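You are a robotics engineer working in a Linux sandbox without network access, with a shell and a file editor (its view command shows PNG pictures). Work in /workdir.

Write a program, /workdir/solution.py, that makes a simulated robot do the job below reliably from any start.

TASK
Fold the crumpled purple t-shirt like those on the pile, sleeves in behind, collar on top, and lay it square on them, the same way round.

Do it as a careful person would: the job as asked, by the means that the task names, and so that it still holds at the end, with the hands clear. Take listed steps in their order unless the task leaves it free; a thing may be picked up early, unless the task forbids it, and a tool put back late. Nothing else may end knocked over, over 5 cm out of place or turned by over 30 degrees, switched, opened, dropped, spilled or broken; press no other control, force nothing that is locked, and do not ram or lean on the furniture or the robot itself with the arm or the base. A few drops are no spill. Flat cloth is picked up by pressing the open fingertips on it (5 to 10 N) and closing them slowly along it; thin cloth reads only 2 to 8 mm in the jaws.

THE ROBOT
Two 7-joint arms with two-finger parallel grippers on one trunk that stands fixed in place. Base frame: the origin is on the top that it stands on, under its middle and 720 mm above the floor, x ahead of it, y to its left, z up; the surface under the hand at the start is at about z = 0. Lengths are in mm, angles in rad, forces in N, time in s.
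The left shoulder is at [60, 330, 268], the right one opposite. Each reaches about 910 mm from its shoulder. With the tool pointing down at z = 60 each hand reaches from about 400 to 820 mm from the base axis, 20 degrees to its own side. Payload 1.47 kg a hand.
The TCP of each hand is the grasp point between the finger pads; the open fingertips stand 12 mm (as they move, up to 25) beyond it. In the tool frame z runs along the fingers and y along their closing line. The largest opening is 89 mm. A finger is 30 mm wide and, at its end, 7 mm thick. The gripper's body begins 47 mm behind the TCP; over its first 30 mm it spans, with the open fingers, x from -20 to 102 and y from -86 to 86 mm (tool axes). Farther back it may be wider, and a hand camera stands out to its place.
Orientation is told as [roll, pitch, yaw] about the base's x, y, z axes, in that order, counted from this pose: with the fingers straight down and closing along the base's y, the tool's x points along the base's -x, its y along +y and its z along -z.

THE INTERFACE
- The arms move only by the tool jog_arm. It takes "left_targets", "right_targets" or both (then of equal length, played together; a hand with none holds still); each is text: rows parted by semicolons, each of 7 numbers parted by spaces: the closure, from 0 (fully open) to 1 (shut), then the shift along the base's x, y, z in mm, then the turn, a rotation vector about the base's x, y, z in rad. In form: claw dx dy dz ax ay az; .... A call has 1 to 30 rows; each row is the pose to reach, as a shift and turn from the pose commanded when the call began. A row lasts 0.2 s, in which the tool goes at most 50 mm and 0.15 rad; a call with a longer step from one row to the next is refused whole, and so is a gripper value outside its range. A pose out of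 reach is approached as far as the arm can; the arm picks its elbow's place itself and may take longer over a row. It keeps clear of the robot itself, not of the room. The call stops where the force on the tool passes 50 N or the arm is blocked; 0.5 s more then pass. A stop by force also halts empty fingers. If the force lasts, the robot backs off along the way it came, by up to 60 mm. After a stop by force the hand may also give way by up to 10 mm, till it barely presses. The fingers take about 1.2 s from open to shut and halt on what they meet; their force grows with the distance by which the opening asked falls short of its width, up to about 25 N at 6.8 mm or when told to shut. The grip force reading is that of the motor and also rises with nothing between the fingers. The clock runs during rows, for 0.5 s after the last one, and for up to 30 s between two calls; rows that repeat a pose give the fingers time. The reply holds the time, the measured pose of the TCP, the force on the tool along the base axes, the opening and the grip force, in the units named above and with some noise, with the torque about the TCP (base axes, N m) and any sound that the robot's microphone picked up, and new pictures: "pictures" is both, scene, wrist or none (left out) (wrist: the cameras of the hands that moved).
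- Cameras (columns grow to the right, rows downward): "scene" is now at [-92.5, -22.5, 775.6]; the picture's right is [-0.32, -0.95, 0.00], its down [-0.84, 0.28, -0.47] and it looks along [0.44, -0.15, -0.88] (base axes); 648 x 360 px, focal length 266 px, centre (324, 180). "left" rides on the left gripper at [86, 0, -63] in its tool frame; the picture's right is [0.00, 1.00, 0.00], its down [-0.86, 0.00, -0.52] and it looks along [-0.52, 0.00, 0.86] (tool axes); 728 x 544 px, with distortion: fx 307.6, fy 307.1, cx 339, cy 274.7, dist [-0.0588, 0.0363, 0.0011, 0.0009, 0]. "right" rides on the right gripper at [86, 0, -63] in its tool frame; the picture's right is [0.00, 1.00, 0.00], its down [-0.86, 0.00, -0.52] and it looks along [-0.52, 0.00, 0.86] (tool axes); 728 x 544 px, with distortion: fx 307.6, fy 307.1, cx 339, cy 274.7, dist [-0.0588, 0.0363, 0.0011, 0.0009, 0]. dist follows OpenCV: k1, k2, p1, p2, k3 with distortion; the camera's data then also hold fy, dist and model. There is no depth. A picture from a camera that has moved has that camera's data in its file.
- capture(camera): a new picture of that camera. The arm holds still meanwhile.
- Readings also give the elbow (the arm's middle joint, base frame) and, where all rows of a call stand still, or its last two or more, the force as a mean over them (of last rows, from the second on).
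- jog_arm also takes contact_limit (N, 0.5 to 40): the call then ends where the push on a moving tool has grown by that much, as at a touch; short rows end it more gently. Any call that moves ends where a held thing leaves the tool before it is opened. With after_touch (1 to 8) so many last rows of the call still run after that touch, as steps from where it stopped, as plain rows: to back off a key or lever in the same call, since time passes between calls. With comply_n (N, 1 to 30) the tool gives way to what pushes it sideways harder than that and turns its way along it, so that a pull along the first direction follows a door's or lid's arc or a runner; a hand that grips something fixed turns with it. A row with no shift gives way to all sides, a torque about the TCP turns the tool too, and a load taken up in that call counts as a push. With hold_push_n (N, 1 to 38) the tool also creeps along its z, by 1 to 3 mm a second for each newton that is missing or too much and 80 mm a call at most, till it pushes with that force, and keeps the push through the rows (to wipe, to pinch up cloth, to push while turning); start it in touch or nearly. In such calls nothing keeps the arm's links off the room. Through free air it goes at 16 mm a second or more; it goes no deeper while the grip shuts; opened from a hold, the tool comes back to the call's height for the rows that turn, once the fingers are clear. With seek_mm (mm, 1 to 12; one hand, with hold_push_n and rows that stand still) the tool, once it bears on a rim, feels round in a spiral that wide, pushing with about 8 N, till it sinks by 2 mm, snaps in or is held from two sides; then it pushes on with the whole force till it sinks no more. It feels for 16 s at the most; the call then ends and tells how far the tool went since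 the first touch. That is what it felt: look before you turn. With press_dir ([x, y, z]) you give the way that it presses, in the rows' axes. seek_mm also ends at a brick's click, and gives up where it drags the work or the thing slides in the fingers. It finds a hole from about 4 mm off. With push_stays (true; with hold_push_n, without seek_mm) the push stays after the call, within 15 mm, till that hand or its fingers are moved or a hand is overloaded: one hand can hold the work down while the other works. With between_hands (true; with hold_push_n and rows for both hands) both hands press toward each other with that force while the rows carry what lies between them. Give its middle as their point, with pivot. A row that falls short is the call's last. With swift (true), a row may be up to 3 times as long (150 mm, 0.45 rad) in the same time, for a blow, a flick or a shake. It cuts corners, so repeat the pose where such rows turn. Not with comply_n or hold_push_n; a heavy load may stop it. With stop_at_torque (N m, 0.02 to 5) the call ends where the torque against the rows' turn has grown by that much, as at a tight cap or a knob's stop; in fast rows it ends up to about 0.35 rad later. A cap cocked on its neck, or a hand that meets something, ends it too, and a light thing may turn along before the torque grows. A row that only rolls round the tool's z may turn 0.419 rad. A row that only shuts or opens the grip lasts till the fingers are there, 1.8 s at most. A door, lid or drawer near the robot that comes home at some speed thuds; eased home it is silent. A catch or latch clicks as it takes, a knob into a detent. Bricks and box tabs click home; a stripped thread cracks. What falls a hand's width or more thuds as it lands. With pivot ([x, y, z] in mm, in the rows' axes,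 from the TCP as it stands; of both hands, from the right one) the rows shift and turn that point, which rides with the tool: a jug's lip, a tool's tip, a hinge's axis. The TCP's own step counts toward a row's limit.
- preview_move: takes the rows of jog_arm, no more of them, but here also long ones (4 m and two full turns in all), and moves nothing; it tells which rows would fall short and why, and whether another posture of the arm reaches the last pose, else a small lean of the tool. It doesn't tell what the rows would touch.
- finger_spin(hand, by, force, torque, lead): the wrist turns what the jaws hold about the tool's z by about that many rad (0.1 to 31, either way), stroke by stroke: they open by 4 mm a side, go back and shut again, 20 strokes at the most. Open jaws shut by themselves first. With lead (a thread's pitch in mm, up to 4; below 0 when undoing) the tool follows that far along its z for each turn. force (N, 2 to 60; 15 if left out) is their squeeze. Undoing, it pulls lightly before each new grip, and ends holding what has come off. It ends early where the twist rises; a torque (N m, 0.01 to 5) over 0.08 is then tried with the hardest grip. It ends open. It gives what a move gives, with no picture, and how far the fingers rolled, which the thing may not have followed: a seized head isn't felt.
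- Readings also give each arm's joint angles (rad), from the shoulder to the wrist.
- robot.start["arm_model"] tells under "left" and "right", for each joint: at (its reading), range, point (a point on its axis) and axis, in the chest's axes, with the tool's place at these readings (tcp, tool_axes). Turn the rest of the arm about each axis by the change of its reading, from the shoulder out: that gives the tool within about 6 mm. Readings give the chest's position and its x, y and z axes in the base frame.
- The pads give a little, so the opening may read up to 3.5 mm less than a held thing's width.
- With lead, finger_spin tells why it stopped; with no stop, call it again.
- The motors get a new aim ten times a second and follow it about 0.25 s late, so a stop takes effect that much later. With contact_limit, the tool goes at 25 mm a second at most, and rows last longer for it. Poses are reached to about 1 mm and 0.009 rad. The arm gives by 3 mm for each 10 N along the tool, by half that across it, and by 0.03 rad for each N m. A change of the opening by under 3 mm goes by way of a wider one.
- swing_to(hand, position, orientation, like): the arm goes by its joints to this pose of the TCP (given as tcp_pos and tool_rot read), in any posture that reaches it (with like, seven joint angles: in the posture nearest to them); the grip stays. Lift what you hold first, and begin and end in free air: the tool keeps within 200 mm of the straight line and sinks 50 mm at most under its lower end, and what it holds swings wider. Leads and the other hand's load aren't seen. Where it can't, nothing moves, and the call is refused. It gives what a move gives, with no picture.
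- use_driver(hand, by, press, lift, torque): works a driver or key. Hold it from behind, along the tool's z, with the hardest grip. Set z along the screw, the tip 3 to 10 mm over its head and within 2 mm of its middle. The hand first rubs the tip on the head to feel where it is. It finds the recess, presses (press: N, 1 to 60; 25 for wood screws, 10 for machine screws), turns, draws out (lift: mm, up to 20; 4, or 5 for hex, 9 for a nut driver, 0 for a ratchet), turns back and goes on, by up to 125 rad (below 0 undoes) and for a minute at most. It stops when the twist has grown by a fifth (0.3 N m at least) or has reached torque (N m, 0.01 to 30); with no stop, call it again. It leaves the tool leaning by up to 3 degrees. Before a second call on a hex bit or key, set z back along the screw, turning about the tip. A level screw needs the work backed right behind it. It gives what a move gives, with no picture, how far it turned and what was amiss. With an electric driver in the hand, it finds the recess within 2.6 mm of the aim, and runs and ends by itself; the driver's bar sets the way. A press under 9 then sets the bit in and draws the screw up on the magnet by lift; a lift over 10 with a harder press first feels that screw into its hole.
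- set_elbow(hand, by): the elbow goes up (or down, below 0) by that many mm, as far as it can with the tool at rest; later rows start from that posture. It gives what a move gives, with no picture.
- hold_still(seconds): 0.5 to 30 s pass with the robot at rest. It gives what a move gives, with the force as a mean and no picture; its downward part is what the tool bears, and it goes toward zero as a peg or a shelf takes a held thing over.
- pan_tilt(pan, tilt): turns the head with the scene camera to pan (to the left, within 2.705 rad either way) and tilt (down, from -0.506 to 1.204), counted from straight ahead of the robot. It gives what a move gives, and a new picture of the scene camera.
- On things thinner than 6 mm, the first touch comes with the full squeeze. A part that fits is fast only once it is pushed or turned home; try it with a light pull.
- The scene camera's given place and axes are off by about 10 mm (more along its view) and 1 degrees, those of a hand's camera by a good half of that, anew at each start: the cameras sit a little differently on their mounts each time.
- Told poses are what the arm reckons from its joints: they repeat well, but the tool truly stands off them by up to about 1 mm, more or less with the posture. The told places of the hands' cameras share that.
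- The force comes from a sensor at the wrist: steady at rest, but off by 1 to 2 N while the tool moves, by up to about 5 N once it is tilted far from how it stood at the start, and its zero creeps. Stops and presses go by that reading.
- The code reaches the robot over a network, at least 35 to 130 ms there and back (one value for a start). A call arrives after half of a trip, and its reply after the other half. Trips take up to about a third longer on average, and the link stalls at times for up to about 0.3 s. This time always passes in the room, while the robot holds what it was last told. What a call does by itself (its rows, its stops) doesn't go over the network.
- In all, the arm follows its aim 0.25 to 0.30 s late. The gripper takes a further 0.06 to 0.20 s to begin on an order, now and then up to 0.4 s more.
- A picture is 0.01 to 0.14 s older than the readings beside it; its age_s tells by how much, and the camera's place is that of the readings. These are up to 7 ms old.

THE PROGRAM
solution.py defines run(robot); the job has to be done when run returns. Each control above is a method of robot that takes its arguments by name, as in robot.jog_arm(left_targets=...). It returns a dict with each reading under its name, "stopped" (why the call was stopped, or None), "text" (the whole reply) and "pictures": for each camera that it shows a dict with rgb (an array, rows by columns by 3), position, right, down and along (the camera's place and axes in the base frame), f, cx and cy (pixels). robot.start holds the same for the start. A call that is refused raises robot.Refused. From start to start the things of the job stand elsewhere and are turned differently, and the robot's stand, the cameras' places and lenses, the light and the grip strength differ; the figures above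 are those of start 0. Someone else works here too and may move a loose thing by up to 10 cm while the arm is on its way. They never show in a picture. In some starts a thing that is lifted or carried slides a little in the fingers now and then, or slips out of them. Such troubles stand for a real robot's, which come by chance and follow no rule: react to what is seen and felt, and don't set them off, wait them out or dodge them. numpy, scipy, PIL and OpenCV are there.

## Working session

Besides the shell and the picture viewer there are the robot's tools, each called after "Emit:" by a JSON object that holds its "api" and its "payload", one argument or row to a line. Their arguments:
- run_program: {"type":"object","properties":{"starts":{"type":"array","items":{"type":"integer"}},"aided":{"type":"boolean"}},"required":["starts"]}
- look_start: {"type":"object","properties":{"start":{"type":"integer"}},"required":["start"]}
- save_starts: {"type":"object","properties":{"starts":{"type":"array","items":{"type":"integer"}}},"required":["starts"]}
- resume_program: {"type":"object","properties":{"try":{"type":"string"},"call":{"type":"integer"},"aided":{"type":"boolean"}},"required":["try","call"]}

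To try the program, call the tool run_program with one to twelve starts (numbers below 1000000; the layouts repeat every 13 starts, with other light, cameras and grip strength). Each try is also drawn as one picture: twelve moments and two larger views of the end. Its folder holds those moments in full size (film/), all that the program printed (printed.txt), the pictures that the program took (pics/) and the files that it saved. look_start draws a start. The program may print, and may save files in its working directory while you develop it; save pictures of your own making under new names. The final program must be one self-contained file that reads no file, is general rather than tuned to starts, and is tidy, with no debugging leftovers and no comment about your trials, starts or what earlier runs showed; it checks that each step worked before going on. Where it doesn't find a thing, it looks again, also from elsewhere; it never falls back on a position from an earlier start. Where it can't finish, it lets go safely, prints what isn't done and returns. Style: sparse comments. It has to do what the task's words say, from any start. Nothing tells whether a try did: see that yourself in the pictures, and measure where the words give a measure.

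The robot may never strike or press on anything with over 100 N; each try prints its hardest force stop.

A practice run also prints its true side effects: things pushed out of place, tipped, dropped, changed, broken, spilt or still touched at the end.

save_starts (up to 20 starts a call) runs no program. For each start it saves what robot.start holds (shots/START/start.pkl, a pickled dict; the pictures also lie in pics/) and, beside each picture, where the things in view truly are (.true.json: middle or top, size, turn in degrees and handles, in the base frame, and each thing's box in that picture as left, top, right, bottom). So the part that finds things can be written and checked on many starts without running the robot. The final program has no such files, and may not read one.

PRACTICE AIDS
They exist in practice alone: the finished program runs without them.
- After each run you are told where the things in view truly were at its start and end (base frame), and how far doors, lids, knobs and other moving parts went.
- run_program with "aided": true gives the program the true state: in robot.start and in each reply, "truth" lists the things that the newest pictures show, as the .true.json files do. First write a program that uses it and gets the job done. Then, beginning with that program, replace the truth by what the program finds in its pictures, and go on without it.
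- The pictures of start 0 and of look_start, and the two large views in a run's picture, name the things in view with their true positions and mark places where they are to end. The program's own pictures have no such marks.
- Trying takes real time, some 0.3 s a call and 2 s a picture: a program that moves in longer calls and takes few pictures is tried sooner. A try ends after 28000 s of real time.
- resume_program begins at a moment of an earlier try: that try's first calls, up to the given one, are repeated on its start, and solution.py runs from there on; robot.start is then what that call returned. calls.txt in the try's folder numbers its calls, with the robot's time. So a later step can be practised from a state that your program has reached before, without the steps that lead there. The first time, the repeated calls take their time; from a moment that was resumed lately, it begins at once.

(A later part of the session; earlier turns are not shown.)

```bash
cd /workdir && cat src/c_plan.py src/z_dbg.py; cat build.sh
```

```text
SHOULDER_PINCHES, HEM_PINCHES = ((130, -58), (100, -46), (128, -80)), ((150, -448), (135, -440), (150, -425))
WAIST_PINCH, SIDE_TOP = (153, WAIST), -51
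HANGING = np.array([340, 0])
TRAIL = patch((-570, -420, -150, 0), (30, 90, 80, 15))
SPREAD = (np.array([[-1], [1]]) * [228, 189, 150, 140, 70, 0, 90]).reshape(-1, 1), np.tile(
    [-135, -223, -280, -350, -345, -300, -260], 2)[:, None]
FLANKS = np.repeat([-188, -145, 145, 188], 2)[:, None], np.tile([WAIST - 25, WAIST + 15], 4)[:, None]
FLAT = patch((-LENGTH, -230, -210, -117, -39, 0), (HALF_WIDTH, HALF_WIDTH, 212, 267, 148, 56))
HALVED, SLEEVES = patch((-250, 0), (HALF_WIDTH, HALF_WIDTH)), patch((-205, -120, -50), (212, 262, HALF_WIDTH))
SPREAD_GRIPS = np.array(list(itertools.product((0, 60), (1, -1), (np.pi / 2, -np.pi / 2), (np.pi / 2, -np.pi / 2))))
GRIPS = np.array([(way, *cameras) for way in (1, -1) for cameras in ((0, np.pi), (0, 0), (np.pi, np.pi))])
FLAT_GRIPS = np.array([(heap, *grip) for heap in (0, 90) for grip in GRIPS])
SIDE_GRIPS = np.array(list(itertools.product((1, -1), (1, -1), (0, np.pi), (0, np.pi))))


class Room:
    """Where cloth may lie: on the table, clear of the robot, the pile and whatever else is there."""

    def __init__(self, table, things, pile, shunned):
        self.inside, self.clear = depth_in(table), -depth_in(things)
        self.off_pile = -depth_in(hull_mask(box(pile, PILE_HALF)))
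        self.firm = np.all([self.inside > 22, self.off_pile > 55, *(norm(GRID - spot) > 35 for spot in shunned)], 0)

    def relief(self, points):
        return PILE_TOP * (sample(self.off_pile, points) < 25)

    def bare(self, points):
        return (sample(self.inside, points) > 20).all() and (sample(self.off_pile, points) > 25).all()

    def cost(self, firm, loose):
        """Firm points must lie flat and free; loose ones may droop over an edge or touch something."""
        costs = (excess(sample(self.inside, firm), 10, -35) + excess(sample(self.clear, firm), 30, -3)
                 + excess(sample(self.off_pile, firm), 40, 3),
                 excess(sample(self.inside, loose), 10, -90) + excess(sample(self.clear, loose), 25, -30)
                 + np.clip((35 - sample(self.off_pile, loose)) / 60, 0, 1))
        return sum(c.max(0) + c.mean(0) for c in costs)

    def brink(self, points):
        """Penalises letting go of cloth at the table's edge."""
        return excess(sample(self.inside, points), 35, 15).max(0)

    def drop_risk(self, a, b):
        """Penalises carrying cloth beyond the table's edge, or against the robot's own pole."""
        way = np.linspace(*np.broadcast_arrays(a, b), 5)
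        return (excess(sample(self.inside, way), 20, -120) + excess(norm(way), 130, 65)).max(0)


def awkward(a, b):
    """A rough measure of how hard it is to pinch these two points."""
    def cost(*points):
        reach = [norm(p - shoulder[:2]) for p, shoulder in zip(points, SHOULDERS)]
        return (sum(excess(r, 600, 790) + excess(r, 260, 170) for r in reach)
                + excess(unit(points[LEFT] - points[RIGHT])[..., 1], 0.3, -0.5))
    return np.minimum(cost(a, b), cost(b, a)) + sum(excess(p[..., 0], 160, 60) for p in (a, b))


def search(rng, ground, strain, choices, rough):
    """The least sum of ground(place) and strain(place, *choice), its place and its choice; rough guesses the strain."""
    x = rng.uniform([80, -700, -np.pi], [800, 700, np.pi], (12000, 3))
    place = Pose(x[:, :2], x[:, 2])
    x = np.repeat(x[np.argsort(ground(place) + rough(place))[:400]], 3, 0)
    pick = rng.integers(len(choices), size=len(x))
    for scale in (45, 30, 20, 12, 6, 0):
        place = Pose(x[:, :2], x[:, 2])
        cost = ground(place) + strain(place, *choices[pick].T)
        best = np.repeat(np.argsort(cost)[:25], 14)
        fresh = np.arange(len(best)) % 14 > 0
        x = x[best] + column(fresh) * rng.normal(size=(len(best), 3)) * [scale, scale, scale / 250]
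        pick = np.where(fresh & (rng.random(len(x)) < 0.2), rng.integers(len(choices), size=len(x)), pick[best])
    return cost.min(), Pose(x[0, :2], x[0, 2]), choices[pick[0]]


def viewpoint(points, z, height, avoid=None, hands=BOTH):
    """The hand and the states from which its camera sees these points best."""
    middle = (points.min(0) + points.max(0)) / 2
    camera, slant = (g.ravel() for g in np.meshgrid(np.arange(36) * np.pi / 18, (0, 0.2, 0.4, 0.6)))
    ahead, lean = heading(camera), 0.26 + slant
    back = height * np.tan(slant) + 86 * np.cos(lean) - 88 * np.sin(lean)
    level = z + height - 86 * np.sin(lean) - 88 * np.cos(lean)
    cost = excess(np.abs((points - middle) @ ahead.T).max(0) / height, 0.3, 0.55) + slant
    if avoid is not None:
        cost = cost + 2 * (np.cos(camera - avoid) > -0.3)
    choices = []
    for h in hands:
        state = one(h, middle - column(back) * ahead, level, camera, column(lean) * ahead)
        total = cost + effort((h,), [state], pinch=False) + excess(norm(Arm(h, state[:, h]).extra_lean), 0, 0.15)
        total += norm(middle - SHOULDERS[h, :2]) / 2000
        choices.append((total.min(), h, state[total.argmin()]))
    return min(choices, key=lambda choice: choice[0])[1:]


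def either(way, a, b, z, cameras, ease=0):
    """States with the left hand at a and the right at b, or the reverse; ease turns them toward side by side."""
    middle, half = (a + b) / 2, column(way) * (a - b) / 2
    skew = axis_of(half, -half) - np.pi / 2
    half = column(norm(half)) * heading(np.pi / 2 + skew - ease * (skew - np.clip(skew, -0.6, 0.6)))
    return two(middle + half, middle - half, z, cameras)


def bent(place, s, l, bend):
    """Points of a trail that bows sideways."""
    return place(s - 4 * bend * l / 570 * (1 + l / 570), l)


def trail_keys(hand, end, z, middle, place, camera, bend):
    """One hand lifts the shirt by an end until it hangs free, and lays it down in a line."""
    def key(at, z):
        swung = wrap(bearing(at - SHOULDERS[hand, :2]) - bearing(end - SHOULDERS[hand, :2]))
        return one(hand, at, z, camera + swung)
    return ([key(end, z), key((end + middle) / 2, max(z, 200)), key(middle, 600)]
            + [key(bent(place, 0, l, bend), z) for l, z in ((-570, 600), (-560, 540), (-370, 355), (-185, 185), (0, 18))])


def lay_keys(ends, middle, span, length, relief, place, way, *cameras, heap=0, short=0):
    """Both hands lift the shirt by two spots until that length hangs free, and lay it flat.

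    Where room is scarce, some of it heaps up at the lower end (heap) or at the held end (short).
    """
    centre, half = (ends[0] + ends[1]) / 2, (ends[0] - ends[1]) / 2
    middle = middle + unit(HANGING - middle) * min(norm(HANGING - middle), 100)
    top, slack = length + 85, min(span / norm(2 * half), 1)
    lift = [either(way, at + k * half, at - k * half, z, cameras, ease=ease) for at, k, z, ease in
            ((centre, 1, 0, 0), ((centre + middle) / 2, slack, 0.43 * top, 0.5), (middle, slack, top, 1))]
    across = np.where(place.s[..., 1] < 0, -span / 2, span / 2)
    length = length - heap
    first = relief(place(0, -length))
    last = np.max([relief(place(k * across, l)) for k in (-1, -0.5, 0, 0.5, 1) for l in (-short, -short - 50)], 0)
    lay = ((-length - 15, top), (-length - 15, length + 25 + first), (25 - length, length - 40 + first),
           (-short - last, 18 + last + short), (-short - last, 18 + last))
    return lift + [two(place(across, l), place(-across, l), z, cameras) for l, z in lay]


def turned_over(place, way):
    """Whether lay_keys turns the shirt over, if the first of its ends is at +s with the cloth toward -l."""
    return (way > 0) == (place.s[..., 1] < 0)


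def pinch_effort(place, spots, room):
    """The effort of pinching the two spots (s, l) of a shirt laid at each of these places."""
    a, b = (place(*spot)[..., None, :] for spot in spots)
    return np.minimum(effort(BOTH, [either(GRIPS[:, 0], a, b, 0, GRIPS.T[1:])], room.relief).min(-1), 4)


def mirrored(spot):
    return spot, (-spot[0], spot[1])


def side_keys(shirt, fold, top, target, side, way, *cameras):
    """Both hands lift the halved shirt along one side's crease; laid down to and fro, both sides end underneath."""
    def key(pose, s, z, ease=0):
        return either(way, pose(side * s, top), pose(side * s, fold + 22), z, cameras, ease=ease)
    lay = ((41, 400), (41, 365), (-154, 165), (84, 16))
    return ([key(shirt, *k) for k in ((SIDE_PINCH, 0), (90, 100), (0, PILE_TOP + 400, 1))]
            + [key(target, s, PILE_TOP + height) for s, height in lay])


def push_keys(hand, pile, axis, distance):
    """The open fingers push the pile along one of its own axes."""
    way = column(np.sign(distance)) * (pile.s, pile.l)[axis]
    touch = pile.at - way * (PILE_HALF[axis] + 15)
    return [one(hand, touch + way * column(d), -6, bearing(-way)) for d in (-30, np.abs(distance))]


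def push_cost(hand, pile, axis, distance):
    keys = push_keys(hand, pile, axis, distance)
    slant = sum(excess(np.abs(Arm(hand, key[..., hand, :]).axes[..., 2, 1]), 0.03, 0.14) for key in keys)
    return np.where(np.abs(distance) < 1, 0, effort((hand,), keys, pinch=False) + slant + 0.1)


def stacking_effort(pile):
    target = Pose(pile.at[..., None, :], pile.angle).shifted(0, PILE_HALF[1])
    return effort(BOTH, side_keys(target, WAIST, SIDE_TOP, target, *SIDE_GRIPS.T)[3:], pinch=False)


def hindrance(pile, inside, stacking):
    """How little room the pile leaves for a halved shirt before the robot, and for stacking, how hard it is to reach."""
    lanes = np.arange(-150, 151, 30)
    spots = Pose(join(385, column(lanes)), 0)(*HALVED)
    offsets = spots[..., None, :] - pile.at
    gaps = np.maximum(np.abs(offsets @ pile.s) - PILE_HALF[0], np.abs(offsets @ pile.l) - PILE_HALF[1]).min(0)
    crowding = (excess(gaps, 45, 0) + column(excess(sample(inside, spots), 10, -35).max(0) + np.abs(lanes) / 300)).min(0)
    reach = stacking_effort(pile).min(-1)
    return 0.5 * crowding + reach if stacking else crowding + reach / 99


def plan_pushes(pile, table, things, stacking):
    """The pushes (axis, distance) that make the pile less of a hindrance; none if little is gained."""
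    inside, clear = depth_in(table), -depth_in(things)
    best = (hindrance(pile, inside, stacking).item() - 1, [])
    if best[0] < 0:
        return []
    steps = np.arange(-450, 451, 15.0)
    shifts = np.array(list(itertools.product(steps, steps)))
    s, l = patch(PILE_HALF[1] * np.array([-1, 1]), PILE_HALF[:1].repeat(2))
    for order in ((0, 1), (1, 0)):
        stops = [pile.shifted(*(shifts * k).T) for k in ((0, 0), np.eye(2)[order[0]], (1, 1))]
        swept = np.concatenate([Pose(a.at + t * (b.at - a.at), pile.angle)(s, l)
                                for a, b in zip(stops, stops[1:]) for t in (0.35, 0.7, 1)])
        cost = (excess(sample(inside, swept), -28, -58) + excess(sample(clear, swept), 35, 5)).max(0)
        cost += np.abs(shifts).sum(1) / 800
        keep = np.argsort(cost)[:600]
        cost, moves, stops = cost[keep], shifts[keep], [Pose(stop.at[keep], pile.angle) for stop in stops]
        for axis, *legs in zip(order, stops, stops[1:]):
            for start, sign in zip(legs, (1, -1)):
                cost += np.min([push_cost(h, start, axis, sign * moves[:, axis]) for h in BOTH], 0)
        cost += hindrance(stops[-1], inside, stacking)
        if cost.min() < best[0]:
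            best = (cost.min(), [(axis, moves[cost.argmin(), axis]) for axis in order if moves[cost.argmin(), axis]])
    print('dock', best)
    return best[1]


import os as _os, re as _re, time as _time, traceback as _tb
_LOG = open('log.txt', 'w')
np.set_printoptions(precision=2, suppress=True, linewidth=200)
def print(*a, **k):
    _LOG.write(' '.join(str(x) for x in a) + '\n'); _LOG.flush()
class _Spy:
    def __init__(s, r): s.r, s.start, s.Refused, s.n, s.truth = r, r.start, r.Refused, 0, r.start.get('truth')
    def __getattr__(s, name):
        def f(**k):
            t = _time.time()
            try: l = getattr(s.r, name)(**k)
            except s.Refused as e:
                print('   !! refused', name, e, {a: np.round(b, 2).tolist() for a, b in k.items() if isinstance(b, list)}); raise
            s.n += 1
            if 'left_tcp_pos' in l:
                print(f"#{s.n} {name} real {_time.time()-t:.0f} t={l['time']}", *[f"{h[0].upper()} {l[h+'_tcp_pos']} g{l[h+'_finger_gap']} F{l[h+'_wrist_force']} q3={l[h+'_joint angles'][2]:.2f} q7={l[h+'_joint angles'][6]:.2f}" for h in HANDS], l.get('stopped') or '')
            extra = [x for x in l['text'].split('\n') if x and not _re.match(r'(time|(left|right)_(tcp|tool|wrist|ft|finger|grip|joint|elbow|mean)|chest|head pan|stopped in|(left|right) joints allow)', x)]
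            if extra: print('   >>', ' | '.join(extra)[:400])
            if l.get('truth'):
                s.truth = l['truth']
                if l.get('pictures'):
                    for t in l['truth']:
                        if t['name'] == 'purple t-shirt': print('   truth', {a: t[a] for a in ('own_corners', 'neck', 'lies_open', 'top_z', 'corners')})
                        elif t['name'].startswith('folded'): print('   truth pile', t['centre'], t['yaw'])
            return l
        return f
_run = run
def run(robot):
    global SPY
    SPY = _Spy(robot)
    try: _run(SPY)
    except Exception: print(_tb.format_exc())
    print('cpu', _time.process_time())
def _logged(name, show):
    f = globals()[name]
    def g(*a, **k):
        r = f(*a, **k); print(name, show(r, a)); return r
    globals()[name] = g
_logged('search', lambda r, a: f'{r[0]:.2f} ground {float(a[1](Pose(r[1].at[None], np.array([r[1].angle])))[0]):.2f} {r[1].at.round()} {np.degrees(r[1].angle):.0f} {r[2]}')
_logged('mount_errors', lambda r, a: r * [57, 57, 57, 1, 1, 1])
def _why(hands, keys, relief):
    out = []
    for i, k in enumerate(keys):
        k = k.reshape(2, 6); arms = [Arm(h, k[h]) for h in BOTH]
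        t = {'clash': clash(*arms)}
        for h in hands:
            a = arms[h]; t['strain%d' % h] = a.strain; t['lean%d' % h] = (k[h, 2] < 75) * excess(norm(a.extra_lean), 0.1, 0.75)
            if relief: t['relief%d' % h] = excess((a.balls[9:12, 2] - RADII[9:12] - relief(a.balls[9:12])).min(), 18, -2) + excess(k[h, 2] - relief(k[h]), -10, -35)
            if i == 0: t['tilt%d' % h] = excess(abs(a.axes[2, 1]), 0.03, 0.3)
        out += [f'{i}:{n}={float(v):.1f}' + (f'(q7 {arms[int(n[-1])].joints[6]:.1f})' if n[:2] == 'st' else '') for n, v in t.items() if v > 0.5]
    return ' '.join(out)
_search, _effort = search, effort
def search(rng, ground, strain, choices, rough):
    global effort
    r = _search(rng, ground, strain, choices, rough)
    if r[0] > 2:
        effort = lambda hands, keys, relief=None, pinch=True: (len(keys) > 1 and print('why', _why(hands, keys, relief)), _effort(hands, keys, relief, pinch))[1]
        strain(r[1], *r[2]); effort = _effort
    return r

for _n in ('find_shoulders', 'find_hem'):
    _logged(_n, lambda r, a: r and f'{r.at.round()} {np.degrees(r.angle):.0f}')
def _method(name):
    f = getattr(Job, name)
    def g(s, *a, **k):
        t = s.body.now['time']; r = f(s, *a, **k)
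        if r: print('VIEW' if name == 'find_shirt' else 'DID', name, t, s.body.now['time'], len(r.eyes) if name == 'find_shirt' else '')
        return r
    setattr(Job, name, g)
for _n in ('find_shirt', 'trail', 'spread', 'flatten', 'fold_half', 'fold_sides', 'make_room'): _method(_n)
cat src/a_arm.py src/b_see.py src/c_plan.py src/d_job.py ${1-src/z_dbg.py} > solution.py; python -m pyflakes solution.py 2>/dev/null; python -c "import ast;ast.parse(open(\"solution.py\").read())"
```

```bash
cd /workdir && head -c 29000 src/d_job.py
```

```text
ROUNDS, CLAW, THINNEST, HOVER, HARDEST = 16, 0.5, 1.2, 170, 2.8
STIFF = 12  # So far, in mm, four layers of cloth go on along leaning fingers before they hang.


def raised(state, mm):
    return state + [0, 0, mm, 0, 0, 0]


def fingers(state):
    return np.array([Arm(h, state[h]).axes[:, 2] for h in BOTH])


class Job:
    def __init__(self, robot):
        self.body = Body(robot)
        self.errors = np.zeros((2, 6))
        self.table, self.top = np.zeros((2, NX, NY), bool)
        self.pile = self.home = self.expected = None
        self.pushes, self.laid_by, self.shunned = [], [], []
        self.on_pile = self.missed = False
        self.setbacks, self.trails_due = 0, 1
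        self.last_step = None
        self.rng = np.random.default_rng(0)

    # Looking

    def picture(self, hand):
        pic = self.body.call('capture', camera=HANDS[hand])['pictures'][HANDS[hand]]
        return remounted(pic, self.errors[hand])

    def look(self, points, z, height, avoid=None, hands=BOTH):
        """A picture of these points from above, and the bearing of its camera."""
        hand, state = viewpoint(points, z, height, avoid, hands)
        self.body.travel(state)
        return self.picture(hand), state[hand, 3]

    def map_table(self, pics, doubt):
        """Adds to the table what these pictures show of it, less a margin for their camera's error."""
        views = [View([pic], 0) for pic in pics]
        green = np.any([morph(view.kind == GREEN, cv2.MORPH_OPEN, 6) for view in views], 0)
        seen = green | np.any([view.cloth for view in views], 0)
        self.top |= seen
        green &= morph(morph(seen, cv2.MORPH_CLOSE, 12), cv2.MORPH_OPEN, 30)
        top = pieces(morph(self.top, cv2.MORPH_CLOSE, 25), 1e5)
        if not top or not (top[0] & green).any():
            raise Failed('the table was not seen')
        self.table = hull_mask(GRID[self.table | (depth_in(hull_mask(GRID[top[0] & green])) > doubt)])
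        robot = np.any([norm(GRID - at) < r for at, r in zip((*SHOULDERS[:, :2], 0), (64, 64, 52))], 0)
        self.things = robot | (~top[0] & (depth_in(self.table) > 45))

    def scan(self):
        """Where the head camera sees purple cloth, the largest piece first."""
        self.body.travel(ASIDE)
        pics = [self.body.call('pan_tilt', pan=pan, tilt=1.0)['pictures']['scene'] for pan in (-0.6, 0.6)]
        self.map_table(pics, 45)
        cloth = np.any([View([pic], 25).cloth for pic in pics], 0)
        return [GRID[part] for part in pieces(cloth & (depth_in(self.table) > -45), 4000)]

    def survey(self):
        """Calibrates the hand cameras, and finds the table, the pile and the shirt."""
        shots = [(h, self.body.robot.start['pictures'][HANDS[h]]) for h in BOTH]
        parts = self.scan()
        self.body.grip(BOTH, [CLAW])
        shots += [(h, self.picture(h)) for h in BOTH]
        middle = np.mean([part.mean(0) for part in parts[:2]] or [(400, 0)], 0)
        for h in BOTH:
            toward, avoid = middle - SHOULDERS[h, :2], None
            target = SHOULDERS[h, :2] + unit(toward) * np.clip(norm(toward), 380, 540)
            for height in (500, 400):
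                try:
                    pic, avoid = self.look(target + np.outer([1, -1], unit(toward) * 250), 0, height, avoid, (h,))
                    shots.append((h, pic))
                except Failed as trouble:
                    print(trouble)
        self.errors = mount_errors(shots)
        pics = [remounted(pic, self.errors[h]) for h, pic in shots]
        self.map_table(pics, 0)
        pile, quality = max((find_pile(View([pic], 35)) for pic in pics), key=lambda fit: fit[1])
        if not any(map(self.locate_pile, ([box(pile, PILE_HALF)] if quality > 0.5 else []) + parts)):
            raise Failed('the pile was not found')
        self.expected = self.off_pile(parts)

    def off_pile(self, parts):
        rests = [part[(np.abs(self.pile.local(part)) > PILE_HALF + 45).any(1)] for part in parts]
        return max(rests, key=len) if any(len(rest) > 500 for rest in rests) else None

    def locate_pile(self, points=None):
        """Looks for the pile about these points, or where it last stood."""
        points, avoid = box(self.pile, PILE_HALF) if points is None else points, None
        for _ in range(3):
            pic, avoid = self.look(points, PILE_TOP, 330, avoid)
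            pose, quality = find_pile(View([pic], 35))
            if quality > 0.5 and norm(pose.at - points.mean(0)) < 50:
                self.pile = pose
                return True
            if quality > 0.4:
                points, avoid = box(pose, PILE_HALF), None
        return False

    def find_shirt(self):
        """A view that shows the whole shirt and no other cloth, or None."""
        free = self.table & ~morph(self.things, cv2.MORPH_DILATE, 12)
        for spot in ((420, 0), (420, 0), (300, 420), (300, -420)):
            if self.expected is None:
                self.expected = self.off_pile(self.scan())
            pics, points = [], spot + np.array([[200, 200], [-200, -200]]) if self.expected is None else self.expected
            for height in (np.clip(0.9 * np.ptp(points, axis=0).max(), 340, 520), 420, 420):
                pics.append(self.look(points, 0, height)[0])
                if View(pics[-1:], 35).lacks(self.pile):
                    self.locate_pile()
                view = View(pics, 6).single_out(self.pile, free)
                if not view.cuts:
                    break
                points = GRID[view.cuts[0]]
            self.expected = GRID[view.cloth] if view.cloth.any() else None
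            if self.expected is not None:
                return view
        return None

    # Handling

    def pinch(self, hands, state, view, claw=CLAW, least=THINNEST):
        self.shunned += [state[h, :2] for h in hands]
        above = raised(state, HOVER)
        if len(hands) == 2:
            above[:, :2] += np.outer(SIDES, unit(state[LEFT, :2] - state[RIGHT, :2])) * 35
        self.body.travel(above)
        bare = View([self.picture(hands[0])], view.z).kind == GREEN
        if (bare & (depth_in(view.cloth & self.table) > 16)).sum() * RES ** 2 > 2500:
            raise Failed('the shirt has moved')
        self.body.glide(hands, [raised(state, 85), raised(state, 35), raised(state, 5)], claw, step=45)
        self.body.grip(hands, [*np.linspace(claw, 1, 4)[1:], 1], hold_push_n=6)
        if np.any(np.array([self.body.read(h, 'finger_gap') for h in hands]) < least):
            raise Failed('a pinch caught too little cloth')

    def release(self, hands):
        self.body.grip(hands, [0.65])
        state = self.body.state()
        above = raised(state, 60)
        above[:, 2] = np.maximum(above[:, 2], HOVER)
        self.body.glide(hands, [raised(state, 50), above], step=45)

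    def room(self, things=False):
        return Room(self.table, self.things | things, self.pile, self.shunned)

    def plan_trail(self, hand, end, z, middle, cameras):
        room, bends = self.room(), (0, -110, 110)

        def lying(place, bend):
            ends = np.array([bent(place, 0, l, bend) for l in (0, -430, -520)])
            return (room.cost(ends, bent(place, *TRAIL, bend)) + room.brink(ends) + np.abs(bend) / 300
                    + (awkward(ends[0], ends[1]) + awkward(ends[0], ends[2])) / 2)

        def ground(place):
            return norm(place.at - end) / 3000 + room.drop_risk(middle, place(0, -570))

        def strain(place, camera, penalty, bend):
            keys = trail_keys(hand, end, z, middle, place, camera, bend)
            return lying(place, bend) + penalty + effort((hand,), keys, room.relief)

        choices = np.array([(*camera, bend) for camera in cameras for bend in bends])
        cost, place, (camera, _, bend) = search(self.rng, ground, strain, choices,
                                                lambda place: np.min([lying(place, b) for b in bends], 0))
        return cost, hand, trail_keys(hand, end, z, middle, place, camera, bend), bent(place, *TRAIL, bend)[:, 0]

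    def trail(self, view, ends=None, z=0):
        """Lets the shirt hang out from one hand; what hung lowest before is likely a sleeve or a corner of the hem."""
        points, plans = GRID[view.cloth], []
        middle = points.mean(0).astype(float)
        ends = np.array(ends or loose_ends(view.cloth, self.room().firm))
        ranks = np.arange(len(ends), dtype=float)
        if len(self.laid_by):
            hung = norm(ends[:, None] - np.linspace(self.laid_by[0], self.laid_by[-1], 9)).min(1)
            ranks = 0.3 * ranks + 9 * (hung < 60) - hung / 60
        ranks += self.rng.uniform(0, min(self.setbacks / 3, 2), len(ends))
        order = np.argsort(ranks)[:4]
        for rank, end in zip(ranks[order] - ranks.min(), ends[order]):
            turns = np.arange(8) * np.pi / 4
            cameras = np.stack([bearing(end - middle) + turns, 0.4 * np.abs(np.cos(turns))], 1)
            for h in BOTH:
                if norm(end - SHOULDERS[h, :2]) < 830:
                    cost, *plan = self.plan_trail(h, end, z, middle, cameras)
                    plans.append((cost + 0.5 * rank, *plan))
            if plans and min(plan[0] for plan in plans) < 1.5 + 0.5 * rank:
                break
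        if not plans:
            raise Failed('the shirt is out of reach')
        _, hand, keys, footprint = min(plans, key=lambda plan: plan[0])
        self.pinch((hand,), keys[0], view)
        self.expected, self.laid_by = footprint, keys[-1][hand:hand + 1, :2]
        self.body.glide((hand,), keys[1:4], step=40, rest=3)
        self.on_pile = False
        self.body.shake((hand,), perp(unit(keys[3][hand, :2] - SHOULDERS[hand, :2])), 55, -55)
        self.body.glide((hand,), keys[4:])
        self.release((hand,))
        self.trails_due -= 1
        return True

    def pull(self):
        along = unit(self.body.read(LEFT, 'tcp_pos') - self.body.read(RIGHT, 'tcp_pos'))
        return (self.body.read(RIGHT, 'wrist_force') - self.body.read(LEFT, 'wrist_force')) @ along / 2

    def plan_spread(self, ends, middle, span, widest, keep_face):
        room = self.room()
        across, along = patch((-230, -135, 0), (185, 228, widest / 2))
        cases = [[(215 * k, -138), (12 * k, -298)] for k in (1, -1)] + [mirrored((150, -305))]

        def ground(place):
            return (norm(place(0, -200) - middle) / 3000 + room.brink(place(column([-145, 145]), -320))
                    + room.drop_risk(middle, place(0, -365)) + room.drop_risk(place(-200, -365), place(200, -365)))

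        def lying(place, short):
            return (room.cost(place(*SPREAD), place(across, np.minimum(along, -short))) + short / 200
                    + room.brink(place(column([-110, 110]), -40 - short)) + 2 * room.brink(place(column([-60, 60]), -short)))

        def rough(place):
            return (np.min([lying(place, k) + awkward(place(widest / 2, -k), place(-widest / 2, -k)) for k in (0, 60)], 0)
                    + np.mean([awkward(place(*a), place(*b)) for a, b in cases], 0))

        def keys(width, place, short, *grip):
            return lay_keys(ends, middle, width, 350, room.relief, place, *grip, short=short)

        def strain(place, short, *grip):
            efforts = [effort(BOTH, keys(width, place, short, *grip), room.relief) for width in {span, widest}]
            return (lying(place, short) + 1.5 * np.max(efforts, 0) + 2.5 * keep_face * turned_over(place, grip[0])
                    + np.mean([pinch_effort(place, spots, room) for spots in cases], 0))

        _, place, choice = search(self.rng, ground, strain, SPREAD_GRIPS, rough)
        return place, lambda width: keys(width, place, *choice)

    def spread(self, view):
        """Lifts the shirt by two far ends, if possible by its sleeves, draws it taut and lays it down."""
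        middle, room, pairs = GRID[view.cloth].mean(0).astype(float), self.room(), []
        chests = view.keycaps()[:1]
        for ends in itertools.permutations(loose_ends(view.cloth, room.firm), 2):
            spots = [chest.local(np.array(ends)) for chest in chests]
            sleeves = any((np.abs(spot - [[250, 15], [-250, 15]]) < [110, 80]).all() for spot in spots)
            span = 0.97 * norm(ends[0] - ends[1])
            far = span > (490 if self.trails_due > 0 else 425 + 20 * self.trails_due) and ends[0][1] > ends[1][1]
            if (sleeves and span > 385 or far) and not all(any(norm(end - held) < 60 for held in self.laid_by) for end in ends):
                pairs.append((30 * awkward(*ends) - span - 250 * sleeves, ends, span, sleeves))
        for _, ends, span, sleeves in sorted(pairs, key=lambda pair: pair[0])[:2]:
            widest = max(span, min(span + 130, 545))
            place, keys_for = self.plan_spread(ends, middle, span, widest, sleeves)
            keys = keys_for(span)
            if effort(BOTH, keys, room.relief) < HARDEST:
                break
        else:
            return False
        self.pinch(BOTH, keys[0], view)
        self.expected = place(*patch((-350, 0), (150, 280)))[:, 0]
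        self.body.glide(BOTH, keys[1:4], step=38, rest=4)
        slack = self.pull()
        while span < widest - 5 and self.pull() < slack + 1.1:
            span = min(span + 20, widest)
            keys = keys_for(span)
            self.body.glide(BOTH, keys[3:4], rest=2)
        self.body.shake(BOTH, place.l, 110, 0)
        self.body.glide(BOTH, keys[4:])
        self.release(BOTH)
        self.setbacks += 1
        self.laid_by, self.trails_due = keys[-1][:, :2], 1
        return True

    def lay(self, view, keys, footprint):
        self.pinch(BOTH, keys[0], view)
        self.expected, self.laid_by = footprint[:, 0], []
        self.body.glide(BOTH, keys[1:4], step=36, rest=4)
        self.body.glide(BOTH, keys[4:], step=30)
        self.release(BOTH)
        return True

    def plan_flat(self, shirt, spots, face_up):
        """Lifts the shirt by two spots (s, l) at its shoulders or its hem; face_up is a likelihood."""
        room, s, l = self.room(), norm(spots[0] - spots[1]) / 2, spots[:, 1].mean()
        by_hem = l < WAIST
        ends = shirt(*spots.T)[::-1 if by_hem else 1]
        length, other_end = (-l, SHOULDER_PINCHES[0]) if by_hem else (LENGTH + l, HEM_PINCHES[0])
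        middle = shirt(0, WAIST)

        def laid(place):
            return (place.reversed() if by_hem else place).shifted(0, -l)

        def lying(place, heap):
            across, along = FLAT
            along = np.minimum(along, -heap) if by_hem else np.maximum(along, heap - LENGTH)
            word = sample(room.off_pile, laid(place)(0, LETTERS))
            return (room.cost(laid(place)(*FLANKS), laid(place)(across, along)) + excess(word, 40, -40) + heap / 300
                    + room.drop_risk(middle, place(0, heap - length)))

        def rough(place):
            return (np.minimum(lying(place, 0), lying(place, 90)) + awkward(place(s, 0), place(-s, 0))
                    + awkward(*(laid(place)(*p) for p in mirrored(WAIST_PINCH))))

        def keys(place, heap, *grip):
            return lay_keys(ends, middle, 2 * s, length, room.relief, place, *grip, heap=heap)

        def strain(place, heap, *grip):
            down = np.where(turned_over(place, grip[0]), face_up, 1 - face_up)
            fold, again = (pinch_effort(laid(place), mirrored(p), room) for p in (WAIST_PINCH, other_end))
            return (lying(place, heap) + 1.5 * effort(BOTH, keys(place, heap, *grip), room.relief)
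                    + (1 - down) * fold + down * (3.5 + again + heap / 40))

        cost, place, choice = search(self.rng, lambda p: norm(laid(p)(0, WAIST) - middle) / 3000, strain, FLAT_GRIPS,
                                     rough)
        return cost, keys(place, *choice), laid(place)(*FLAT)

    def flatten(self, view):
        """Lays the shirt out flat, face up if it can, once its shoulders or its hem lie open."""
        options, plans, room = [], [], self.room()
        shoulders, hem = find_shoulders(view), find_hem(view)
        if shoulders and self.last_step != self.fold_half:
            key = sample(view.kind == YELLOW, shoulders(*patch((KEYCAP - 25, KEYCAP + 35), (30, 30)))).mean()
            # Where a side is folded over, its shoulder is free only near the neck.
            folded = uncovered(view, shoulders(column([110, 130]) * SIDES, -260)) > 0
            options.append((shoulders, [SHOULDER_PINCHES[int(skip):] for skip in folded], float(key > 0.1)))
        if hem:
            word = sample(view.white, hem(*patch((LETTERS - 15, LETTERS + 15), (45, 45)))).mean()
            hidden = len(self.laid_by) and not (view.yellow & view.cloth).any()
            options.append((hem, [HEM_PINCHES] * 2, 1 if word > 0.25 else 0.5 if hidden else 0))
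        for shirt, choices, face_up in options:
            usable = [[(k * s, l) for s, l in spots if room.bare(shirt(k * s, l))] for k, spots in zip(SIDES, choices)]
            if all(usable):
                plans.append(self.plan_flat(shirt, np.array([spots[0] for spots in usable]), face_up))
        for _, keys, footprint in sorted(plans, key=lambda plan: plan[0]):
            if effort(BOTH, keys, room.relief) < HARDEST:
                return self.lay(view, keys, footprint)
        return False

    def dock(self):
        """Where the pile will stand once it is within reach, and what it sweeps on its way there."""
        pushes, stop, swept = plan_pushes(self.pile, self.table, self.things, True), self.pile, False
        for axis, distance in pushes:
            start, stop = stop, stop.shifted(*np.eye(2)[axis] * distance)
            swept = swept | hull_mask(np.vstack([box(start, PILE_HALF + 10), box(stop, PILE_HALF + 10)]))
        return stop, swept

    def fold_half(self, view):
        """Lifts the shirt by both sides of its waist, and lays it down with its lower half behind the chest."""
        found = find_face(view)
        if found is None:
            return False
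        shirt, edges = found
        pile, swept = self.dock()
        room, target = self.room(swept), pile.shifted(0, PILE_HALF[1])
        ends, middle = shirt(edges + [21, -21], WAIST), shirt(0, WAIST)
        choices = np.array([(*a, *b) for a in GRIPS[:3, 1:] for b in SIDE_GRIPS[np.argsort(stacking_effort(pile))[:4]]])

        def laid(place):
            return place.reversed().shifted(0, -WAIST)

        def ground(place):
            return (room.cost(laid(place)(*HALVED), laid(place)(*SLEEVES)) + norm(place.at - middle) / 3000
                    + room.drop_risk(middle, place(0, WAIST)))

        def keys(place, *cameras):
            way = np.where(turned_over(place, 1), -1, 1)
            return lay_keys(ends, middle, norm(ends[0] - ends[1]), -WAIST, room.relief, place, way, *cameras)

        def strain(place, *choice):
            return (1.5 * effort(BOTH, keys(place, *choice[:2]), room.relief)
                    + effort(BOTH, side_keys(laid(place), WAIST, SIDE_TOP, target, *choice[2:])))

        _, place, choice = search(self.rng, ground, strain, choices, lambda p: awkward(p(150, -60), p(-150, -60)))
        if effort(BOTH, keys(place, *choice[:2]), room.relief) > HARDEST or not room.bare(ends):
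            return False
        return self.lay(view, keys(place, *choice[:2]), laid(place)(*patch((-250, 0), (260, 260))))

    def push(self, axis, distance, sideways=0):
        """Pushes the pile along one of its axes, and a little along the other."""
        hand = min(BOTH, key=lambda h: push_cost(h, self.pile, axis, distance))
        start, stop = push_keys(hand, self.pile, axis, distance)
        stop[hand, :2] += sideways * (self.pile.l, self.pile.s)[axis]
        self.body.travel(raised(start, HOVER))
        self.body.grip((hand,), [0])
        self.body.glide((hand,), [raised(start, 60), start], step=45)
        self.body.glide((hand,), [stop], step=16)
        back = stop + 20 * join(heading(stop[:, 3]), [0, 0, 0, 0])
        self.body.glide((hand,), [back, raised(back, HOVER)], step=45)
        self.pile = self.pile.shifted(*np.eye(2)[axis] * distance)
        if self.on_pile:
            self.pile = find_packet(self.view_packet(), self.pile)[1]
        else:
            self.locate_pile()

    def move_pile(self, view, stacking):
        pushes = plan_pushes(self.pile, self.table, self.things | view.cloth, stacking)
        for axis, distance in pushes:
            self.home = self.home or self.pile
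            self.pushes.append(axis)
            self.push(axis, distance)
        return bool(pushes)

    def make_room(self, view):
        return not self.pushes and self.move_pile(view, stacking=False)

    def fold_sides(self, view):
        """Carries the halved shirt to the pile, and folds its sides under as it lays it there."""
        found = find_half(view)
        if found is None:
            return False
        self.locate_pile()
        self.move_pile(view, stacking=True)
        shirt, fold, top, shoulders = found
        target = self.pile.shifted(0, 5 - (fold + top) / 2)
        edges = np.array([shoulders[side] for side in SIDE_GRIPS[:, 0]])
        # The upper pinch has to reach the hem as well, which ends the lower the longer the fold is.
        tops = np.minimum(edges - 38, SIDE_TOP + 1.5 * min(fold + 247, 0)) - 18 * self.missed
        costs = effort(BOTH, side_keys(shirt, fold, tops, target, *SIDE_GRIPS.T), self.room().relief)
        print('side', tops[costs.argmin()], costs)
        if costs.min() > HARDEST + 1:
            return False
        side, way, *cameras = SIDE_GRIPS[costs.argmin()]
        keys = side_keys(shirt, fold, tops[costs.argmin()], target, side, way, *cameras)
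        least, self.missed = THINNEST if self.missed else (5.2, 3.5)[::int(way)], True
        self.pinch(BOTH, keys[0], view, 0.4, least)
        self.expected, self.missed = None, False
        keys = [key + STIFF * join(fingers(keys[0]) - fingers(key), [0, 0, 0]) for key in keys]
        self.body.glide(BOTH, keys[1:4], step=34, rest=3)
        self.on_pile = True
        self.body.glide(BOTH, keys[4:], step=28)
        self.release(BOTH)
        return True

    def view_packet(self):
        """The top of the pile, each end seen from straight above, so that raised corners don't distort it."""
        pics = [self.look(box(self.pile.shifted(0, l), PILE_HALF + 15), PILE_TOP, 380)[0] for l in (-110, 110)]
        return View(pics, PILE_TOP + 14, mosaic=True)

    def inspect(self, limit=1):
        """Whether the shirt lies neatly on the pile; if not, it is taken off again."""
        view = self.view_packet()
        view.cloth, pose = find_packet(view, self.pile)
        if view.lacks(self.pile):
            self.pile = pose
        if untidiness(view, self.pile) <= limit:
            return True
        print('the shirt does not lie neatly on the pile')
        self.laid_by, self.trails_due = [], 2
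        self.trail(view, [self.pile(s, l) for l in (-75, -20) for s in (65, -65)], PILE_TOP + 8)
        return False

    def pat(self):
        """Presses down the two corners of the fold."""
        for side in (1, -1):
            spot, cameras = self.pile(side * 78, -88), np.arange(12) * np.pi / 6
            hand, state = min(((h, one(h, spot, PILE_TOP + 30, c)) for h in BOTH for c in cameras),
                              key=lambda choice: effort(choice[:1], choice[1:]))
            self.body.travel(raised(state, 120))
            self.body.glide((hand,), [raised(state, 45), state], 0.7, step=25)
            self.body.grip((hand,), [0.7] * 8, hold_push_n=5)
            self.body.glide((hand,), [raised(state, 120)], step=45)

    def return_pile(self):
        """Pushes the pile back the way it came, and square to how it stood."""
        for axis in self.pushes[::-1] * 2:
            square, way = Pose(self.pile.at, self.home.angle), -self.home.local(self.pile.at)
            distance = way[axis] - 4 * np.sign(way[axis])
            if abs(distance) > 18 and min(push_cost(h, square, axis, distance) for h in BOTH) < 2 * HARDEST:
                self.pile = square
                self.push(axis, distance, np.clip(way[1 - axis], -abs(distance) / 12, abs(distance) / 12))
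        if self.pushes and norm(self.pile.at - self.home.at) < 40:
            self.pushes = []

    def tidy_up(self):
        self.return_pile()
        if self.pushes:
            raise Failed('the pile is not back in its place')

    def set_down(self, hand):
        """Lowers what hangs from one hand onto a free part of the table."""
        room, cameras = self.room(), np.arange(12) * np.pi / 6
        merit = np.min([room.inside, room.clear, room.off_pile], 0).clip(max=170) - norm(GRID - HANGING) / 2
        keys = np.array([one(hand, GRID.reshape(-1, 2)[merit.argmax()], z, cameras) for z in (480, 40)])
        above, state = keys[:, effort((hand,), keys, pinch=False).argmin()]
        self.body.travel(np.where(column(np.equal(BOTH, hand)), self.body.state(), ASIDE), detour=False)
        self.body.travel(above, detour=False)
        self.body.glide((hand,), [state])
        self.expected, self.laid_by, self.trails_due, self.on_pile = None, [], 2, False
        self.release((hand,))

    def recover(self):
        """Lets go of the shirt over the table, and lifts the hands clear."""
        body, heights = self.body, self.body.state()[:, 2]
        loads = [body.read(h, 'finger_gap') * (body.claws[h] > 0.9 and heights[h] > 100) for h in BOTH]
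        order = np.argsort(loads)
        for hand in order:
            try:
                if hand == order[-1] and loads[hand] > THINNEST:
                    self.set_down(hand)
                elif body.claws[hand] > 0.9 or heights[hand] < 120:
                    self.release((hand,))
            except Failed as trouble:
                print(trouble)

    def work(self):
        """Each round takes the furthest step that the shirt's state allows and that hasn't kept failing."""
        self.survey()
        steps = ((self.make_room, 1), (self.fold_sides, 2), (self.fold_half, 2), (self.flatten, 3), (self.spread, 3),
                 (self.trail, ROUNDS))
        tries = np.zeros(len(steps))
        for _ in range(ROUNDS):
            try:
                if not self.on_pile:
                    view = self.find_shirt()
                    if view is None and self.inspect():
                        print('the shirt was not found')
                        break
                    for rank, (step, limit) in enumerate(steps if view else ()):
                        tries[rank] += 1
                        if tries[rank] <= limit and step(view):
                            tries[:rank], self.last_step, self.shunned = 0, step, []
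                            break
                        tries[rank] -= 1
                if self.on_pile and self.inspect():
                    self.return_pile()
                    self.pat()
                    if self.inspect(1.2):
                        return
            except Failed as trouble:
                print(trouble)
                self.setbacks += 1
                self.recover()
        raise Failed('the shirt is not folded')


def run(robot):
    job = Job(robot)
    for stage in (job.work, job.tidy_up, lambda: job.body.travel(ASIDE)):
        try:
            stage()
        except Failed as trouble:
            print(f'Not done: {trouble}')
            job.recover()
```

```bash
cd /workdir && sed -n 28,110p src/b_see.py; cat lg.sh wall.sh; ls
```

```text
    def local(self, points):
        return (points - self.at) @ np.stack([self.s, self.l], 1)

    def shifted(self, s, l):
        return Pose(self(s, l), self.angle)


def project(pic, points):
    d = points - np.asarray(pic['position'], np.float32)
    x, y, z = (d @ np.asarray(pic[k], np.float32) for k in ('right', 'down', 'along'))
    x, y = x / np.maximum(z, 1), y / np.maximum(z, 1)
    k1, k2, p1, p2, _ = pic.get('dist', [0] * 5)
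    r2 = np.minimum(x * x + y * y, 9)
    q = 1 + k1 * r2 + k2 * r2 * r2
    u = pic['f'] * (x * q + 2 * p1 * x * y + p2 * (r2 + 2 * x * x)) + pic['cx']
    v = pic.get('fy', pic['f']) * (y * q + p1 * (r2 + 2 * y * y) + 2 * p2 * x * y) + pic['cy']
    return np.where(column(z > 1), np.stack([u, v], -1), -1e4).astype(np.float32)


def colours(pic):
    rgb = cv2.GaussianBlur(pic['rgb'], (0, 0), 0.8).astype(np.float32) + 6
    a, b = np.log(rgb[..., 0] / rgb[..., 1]), np.log(rgb[..., 2] / rgb[..., 1])
    out = np.full(a.shape, OTHER, np.uint8)
    out[rgb.max(2) < 75] = DARK
    out[rgb.min(2) > 130] = PALE
    out[(b < -0.2) & (a > -0.03) & (a < -0.4 * b) & (rgb[..., 0] > 140)] = YELLOW
    out[(a < -0.04) & (b < -0.02) & (a + b < -0.15) | (a < -0.14) & (b < 0.08)] = GREEN
    out[(a > 0.06) & (b > 0.18)] = PURPLE
    return out


def remounted(pic, error):
    """The picture with its camera turned (rad) and shifted (mm) along its own axes."""
    axes = np.array([pic['right'], pic['down'], pic['along']]).T
    right, down, along = (axes @ Rotation.from_rotvec(error[:3]).as_matrix()).T
    return dict(pic, right=right, down=down, along=along, position=pic['position'] + axes @ error[3:])


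def features(pic):
    """Distinct spots of a picture: their rays in the camera's axes and their descriptors."""
    spots, descriptors = cv2.SIFT_create(2000, contrastThreshold=0.01).detectAndCompute(
        cv2.cvtColor(pic['rgb'], cv2.COLOR_RGB2GRAY), None)
    lens = np.array([[pic['f'], 0, pic['cx']], [0, pic['fy'], pic['cy']], [0, 0, 1]])
    flat = cv2.undistortPoints(np.array([[spot.pt] for spot in spots]), lens, np.array(pic['dist'], float))
    return unit(join(flat[:, 0], 1)), descriptors


def misfit(pics, rays):
    """The angles by which the rays of matched spots in two pictures fail to meet."""
    u, v = (r @ [p['right'], p['down'], p['along']] for p, r in zip(pics, rays))
    base = np.subtract(pics[0]['position'], pics[1]['position'])
    return np.cross(u, v) @ base / (np.hypot(norm(np.cross(u, base)), norm(np.cross(v, base))) + 1e-6)


def mount_errors(shots):
    """How each hand camera really sits on its mount, from (hand, picture) pairs of a still scene."""
    found, pairs = [features(pic) for _, pic in shots], []
    for i, j in itertools.combinations(range(len(shots)), 2):
        matches = cv2.BFMatcher().knnMatch(found[i][1], found[j][1], k=2)
        m, n = np.array([(a.queryIdx, a.trainIdx) for a, b in matches if a.distance < 0.7 * b.distance],
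                        int).reshape(-1, 2).T
        rays = np.array([found[i][0][m], found[j][0][n]])
        rays = rays[:, (np.abs(misfit((shots[i][1], shots[j][1]), rays)) < 0.08) & (norm(rays[0] - rays[1]) > 0.05)]
        if rays.shape[1] > 10:
            pairs.append((i, j, rays[:, ::rays.shape[1] // 80 + 1]))
    usual = np.array([0.01, 0.01, 0.01, 4, 4, 10])

    def residuals(x, noise):
        pics = [remounted(pic, x.reshape(2, 6)[hand] * usual) for hand, pic in shots]
        r = np.concatenate([[0]] + [misfit((pics[i], pics[j]), rays) for i, j, rays in pairs]) / noise
        return np.r_[np.sign(r) * np.sqrt(np.log1p(r * r)), x]

    x = np.zeros(12)
    for noise in (0.012, 0.005, 0.002):
        x = least_squares(residuals, x, args=(noise,), max_nfev=15).x
    return x.reshape(2, 6) * usual


def morph(mask, operation, mm):
    size = 2 * int(mm / RES) + 1
    kernel = cv2.getStructuringElement(cv2.MORPH_ELLIPSE, (size, size))
    return cv2.morphologyEx(mask.astype(np.uint8), operation, kernel) > 0
# lg.sh run starts...
r=$1; shift
for k in "$@"; do echo "== $k"; grep -v '^#\|truth\|taken\|^why\|mount\|^ \[\|^cpu\|None$\|^side\|^dock\|   >>' runs/${r}_start$k/log.txt | sed 's/np.float[0-9]*//g; s/search \([0-9.]*\) .*/S\1/; s/VIEW find_shirt [0-9.]* /\nV /; s/DID \([a-z_]*\) .*/\U\1/; s/\([0-9]\.[0-9][0-9]\)[0-9]*/\1/g; s/find_//' | tr '\n' '|' | sed 's/||/\n/g' | cut -c1-400; echo; done
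sh build.sh; (python world.py a.png ${1-0 1 2 3 4 5} > /tmp/o1 2>&1 &  python world.py b.png ${2-7 8 9 10 11 12} > /tmp/o2 2>&1; wait); cat /tmp/o1 /tmp/o2 | sed 's/\[[^]]*\] -\?[0-9]* \[[^]]*\]//g; s/search/S/g; s/ground/g/g; s/np.float[0-9]*//g; s/side \[[^]]*\]//g; s/DID \([a-z_]*\) [0-9. ]*/\1 /g; s/Traceback.*line/TB/'
python -c "
import cv2,numpy as np
cv2.imwrite('v/c.png',np.vstack([cv2.imread('v/a.png'),cv2.imread('v/b.png')]))"
big.py
build.sh
dev
dry5.py
dry7.py
dry8.py
dry9.py
ends.py
ex
ex.sh
ext.py
fake.py
fin.py
fin2.py
gaps.py
half.py
half2.py
hmap.py
lg.sh
mke5.sh
mkset.py
mkset2.py
mont.py
pics
pinches.py
pre.py
pre0.pkl
pre1.pkl
pulls.py
rec3.py
rec4.py
ridge.py
rounds.py
runs
set.pkl
shk.py
shots
shoul.py
sides.py
sides2.py
solution.py
spans.py
src
src_015
src_016
src_019
src_020
src_021
src_026
src_029
src_031
src_032
start0
sub.py
summ.sh
t1.py
t2.py
t3.py
t4.py
t5.py
tcal.py
tcal2.py
tcal3.py
tins.py
tools.py
trec.py
trec2.py
trecov.py
troom.py
troom2.py
tsee.py
ttab.py
ttab2.py
tv.py
v
waist.py
wall.sh
world.py
```

```bash
cd /workdir && for r in 026 029 031 032; do for d in runs/${r}_start*; do grep -h '^half\|^DID\|too little\|not lie' $d/log.txt | awk -v d=${d#runs/} '/^half/{h=$0; next} {if(h!=""){split(h,a," "); printf "%s fold %.0f top %.0f rough %.1f skew %.2f band %.0f %.0f -> %s %s\n", d, a[2],a[3],a[4],a[5],a[6],a[7],$1,$2; h=""}}' ; done; done | awk '($5-$3>215 && $5-$3<280 && $7<20)' | head -120
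```

```text
026_start101 fold -233 top 10 rough 2.7 skew -0.04 band -182 164 -> DID fold_sides
026_start114 fold -243 top 10 rough 1.0 skew -0.12 band -166 197 -> DID fold_sides
026_start168 fold -244 top 8 rough 1.2 skew -0.01 band -165 187 -> a pinch
026_start168 fold -244 top 10 rough 2.5 skew 0.01 band -167 177 -> DID fold_sides
026_start28 fold -245 top 11 rough 3.2 skew 0.03 band -179 176 -> DID fold_sides
026_start35 fold -242 top 11 rough 0.9 skew -0.04 band -174 190 -> DID fold_sides
026_start52 fold -230 top 23 rough 1.2 skew 0.04 band -182 180 -> DID spread
026_start57 fold -241 top 14 rough 4.1 skew -0.04 band -160 187 -> DID fold_sides
026_start73 fold -253 top -2 rough 19.1 skew -0.08 band -146 184 -> DID flatten
026_start73 fold -244 top 11 rough 1.8 skew -0.05 band -172 176 -> DID fold_sides
026_start81 fold -251 top 10 rough 2.2 skew -0.03 band -170 180 -> DID fold_sides
026_start86 fold -233 top 4 rough 19.2 skew -0.23 band -174 194 -> DID flatten
026_start86 fold -244 top 3 rough 8.4 skew 0.03 band -168 171 -> DID fold_sides
026_start88 fold -227 top 9 rough 1.0 skew -0.20 band -120 193 -> DID trail
026_start94 fold -276 top -54 rough 9.3 skew -0.62 band -183 245 -> DID trail
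031_start169 fold -238 top 8 rough 1.4 skew 0.01 band -179 180 -> DID fold_sides
031_start171 fold -246 top 9 rough 1.8 skew -0.01 band -174 183 -> DID fold_sides
031_start172 fold -240 top 13 rough 2.5 skew -0.08 band -174 189 -> DID fold_sides
031_start174 fold -242 top 3 rough 0.8 skew -0.06 band -156 196 -> DID fold_sides
031_start175 fold -233 top 15 rough 1.7 skew -0.03 band -175 183 -> DID fold_sides
031_start176 fold -242 top 2 rough 1.0 skew -0.02 band -179 185 -> DID fold_sides
031_start177 fold -242 top 23 rough 13.7 skew 0.73 band -340 157 -> DID flatten
031_start177 fold -250 top 8 rough 4.2 skew -0.00 band -165 170 -> DID fold_sides
031_start177 fold -240 top 8 rough 11.4 skew -0.03 band -167 181 -> DID spread
031_start178 fold -243 top 11 rough 2.6 skew -0.11 band -195 188 -> DID fold_sides
031_start179 fold -243 top -0 rough 3.9 skew -0.03 band -174 174 -> DID fold_sides
031_start181 fold -250 top 4 rough 3.3 skew -0.03 band -159 173 -> DID fold_sides
031_start181 fold -244 top 5 rough 5.4 skew -0.00 band -168 178 -> DID fold_sides
031_start185 fold -238 top -1 rough 1.3 skew -0.00 band -175 178 -> DID fold_sides
031_start192 fold -241 top 9 rough 2.1 skew -0.12 band -140 192 -> DID fold_sides
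031_start192 fold -215 top 18 rough 8.1 skew 0.92 band -101 97 -> DID trail
031_start192 fold -254 top 2 rough 7.1 skew -0.07 band -150 184 -> DID fold_sides
032_start180 fold -233 top 18 rough 1.4 skew 0.04 band -189 181 -> DID fold_sides
032_start183 fold -249 top 8 rough 2.7 skew 0.02 band -164 173 -> DID fold_sides
032_start186 fold -231 top 16 rough 1.1 skew -0.07 band -170 187 -> DID fold_sides
032_start187 fold -244 top 8 rough 1.1 skew -0.02 band -175 184 -> DID fold_sides
032_start188 fold -230 top 21 rough 3.8 skew 0.15 band -199 167 -> DID fold_sides
032_start190 fold -242 top 7 rough 7.0 skew 0.00 band -165 175 -> DID fold_sides
032_start191 fold -242 top 9 rough 1.6 skew -0.02 band -175 189 -> DID fold_sides
032_start194 fold -240 top 14 rough 9.3 skew -0.26 band -135 217 -> DID trail
032_start194 fold -249 top 7 rough 1.9 skew 0.02 band -181 169 -> DID fold_sides
032_start198 fold -242 top 5 rough 2.1 skew -0.07 band -157 163 -> DID fold_sides
032_start203 fold -239 top 12 rough 2.2 skew -0.01 band -163 161 -> DID fold_sides
032_start203 fold -235 top 10 rough 2.7 skew -0.07 band -172 186 -> DID fold_sides
032_start205 fold -240 top 5 rough 3.5 skew -0.03 band -159 184 -> a pinch
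032_start205 fold -240 top 3 rough 1.7 skew -0.01 band -134 184 -> DID trail
```

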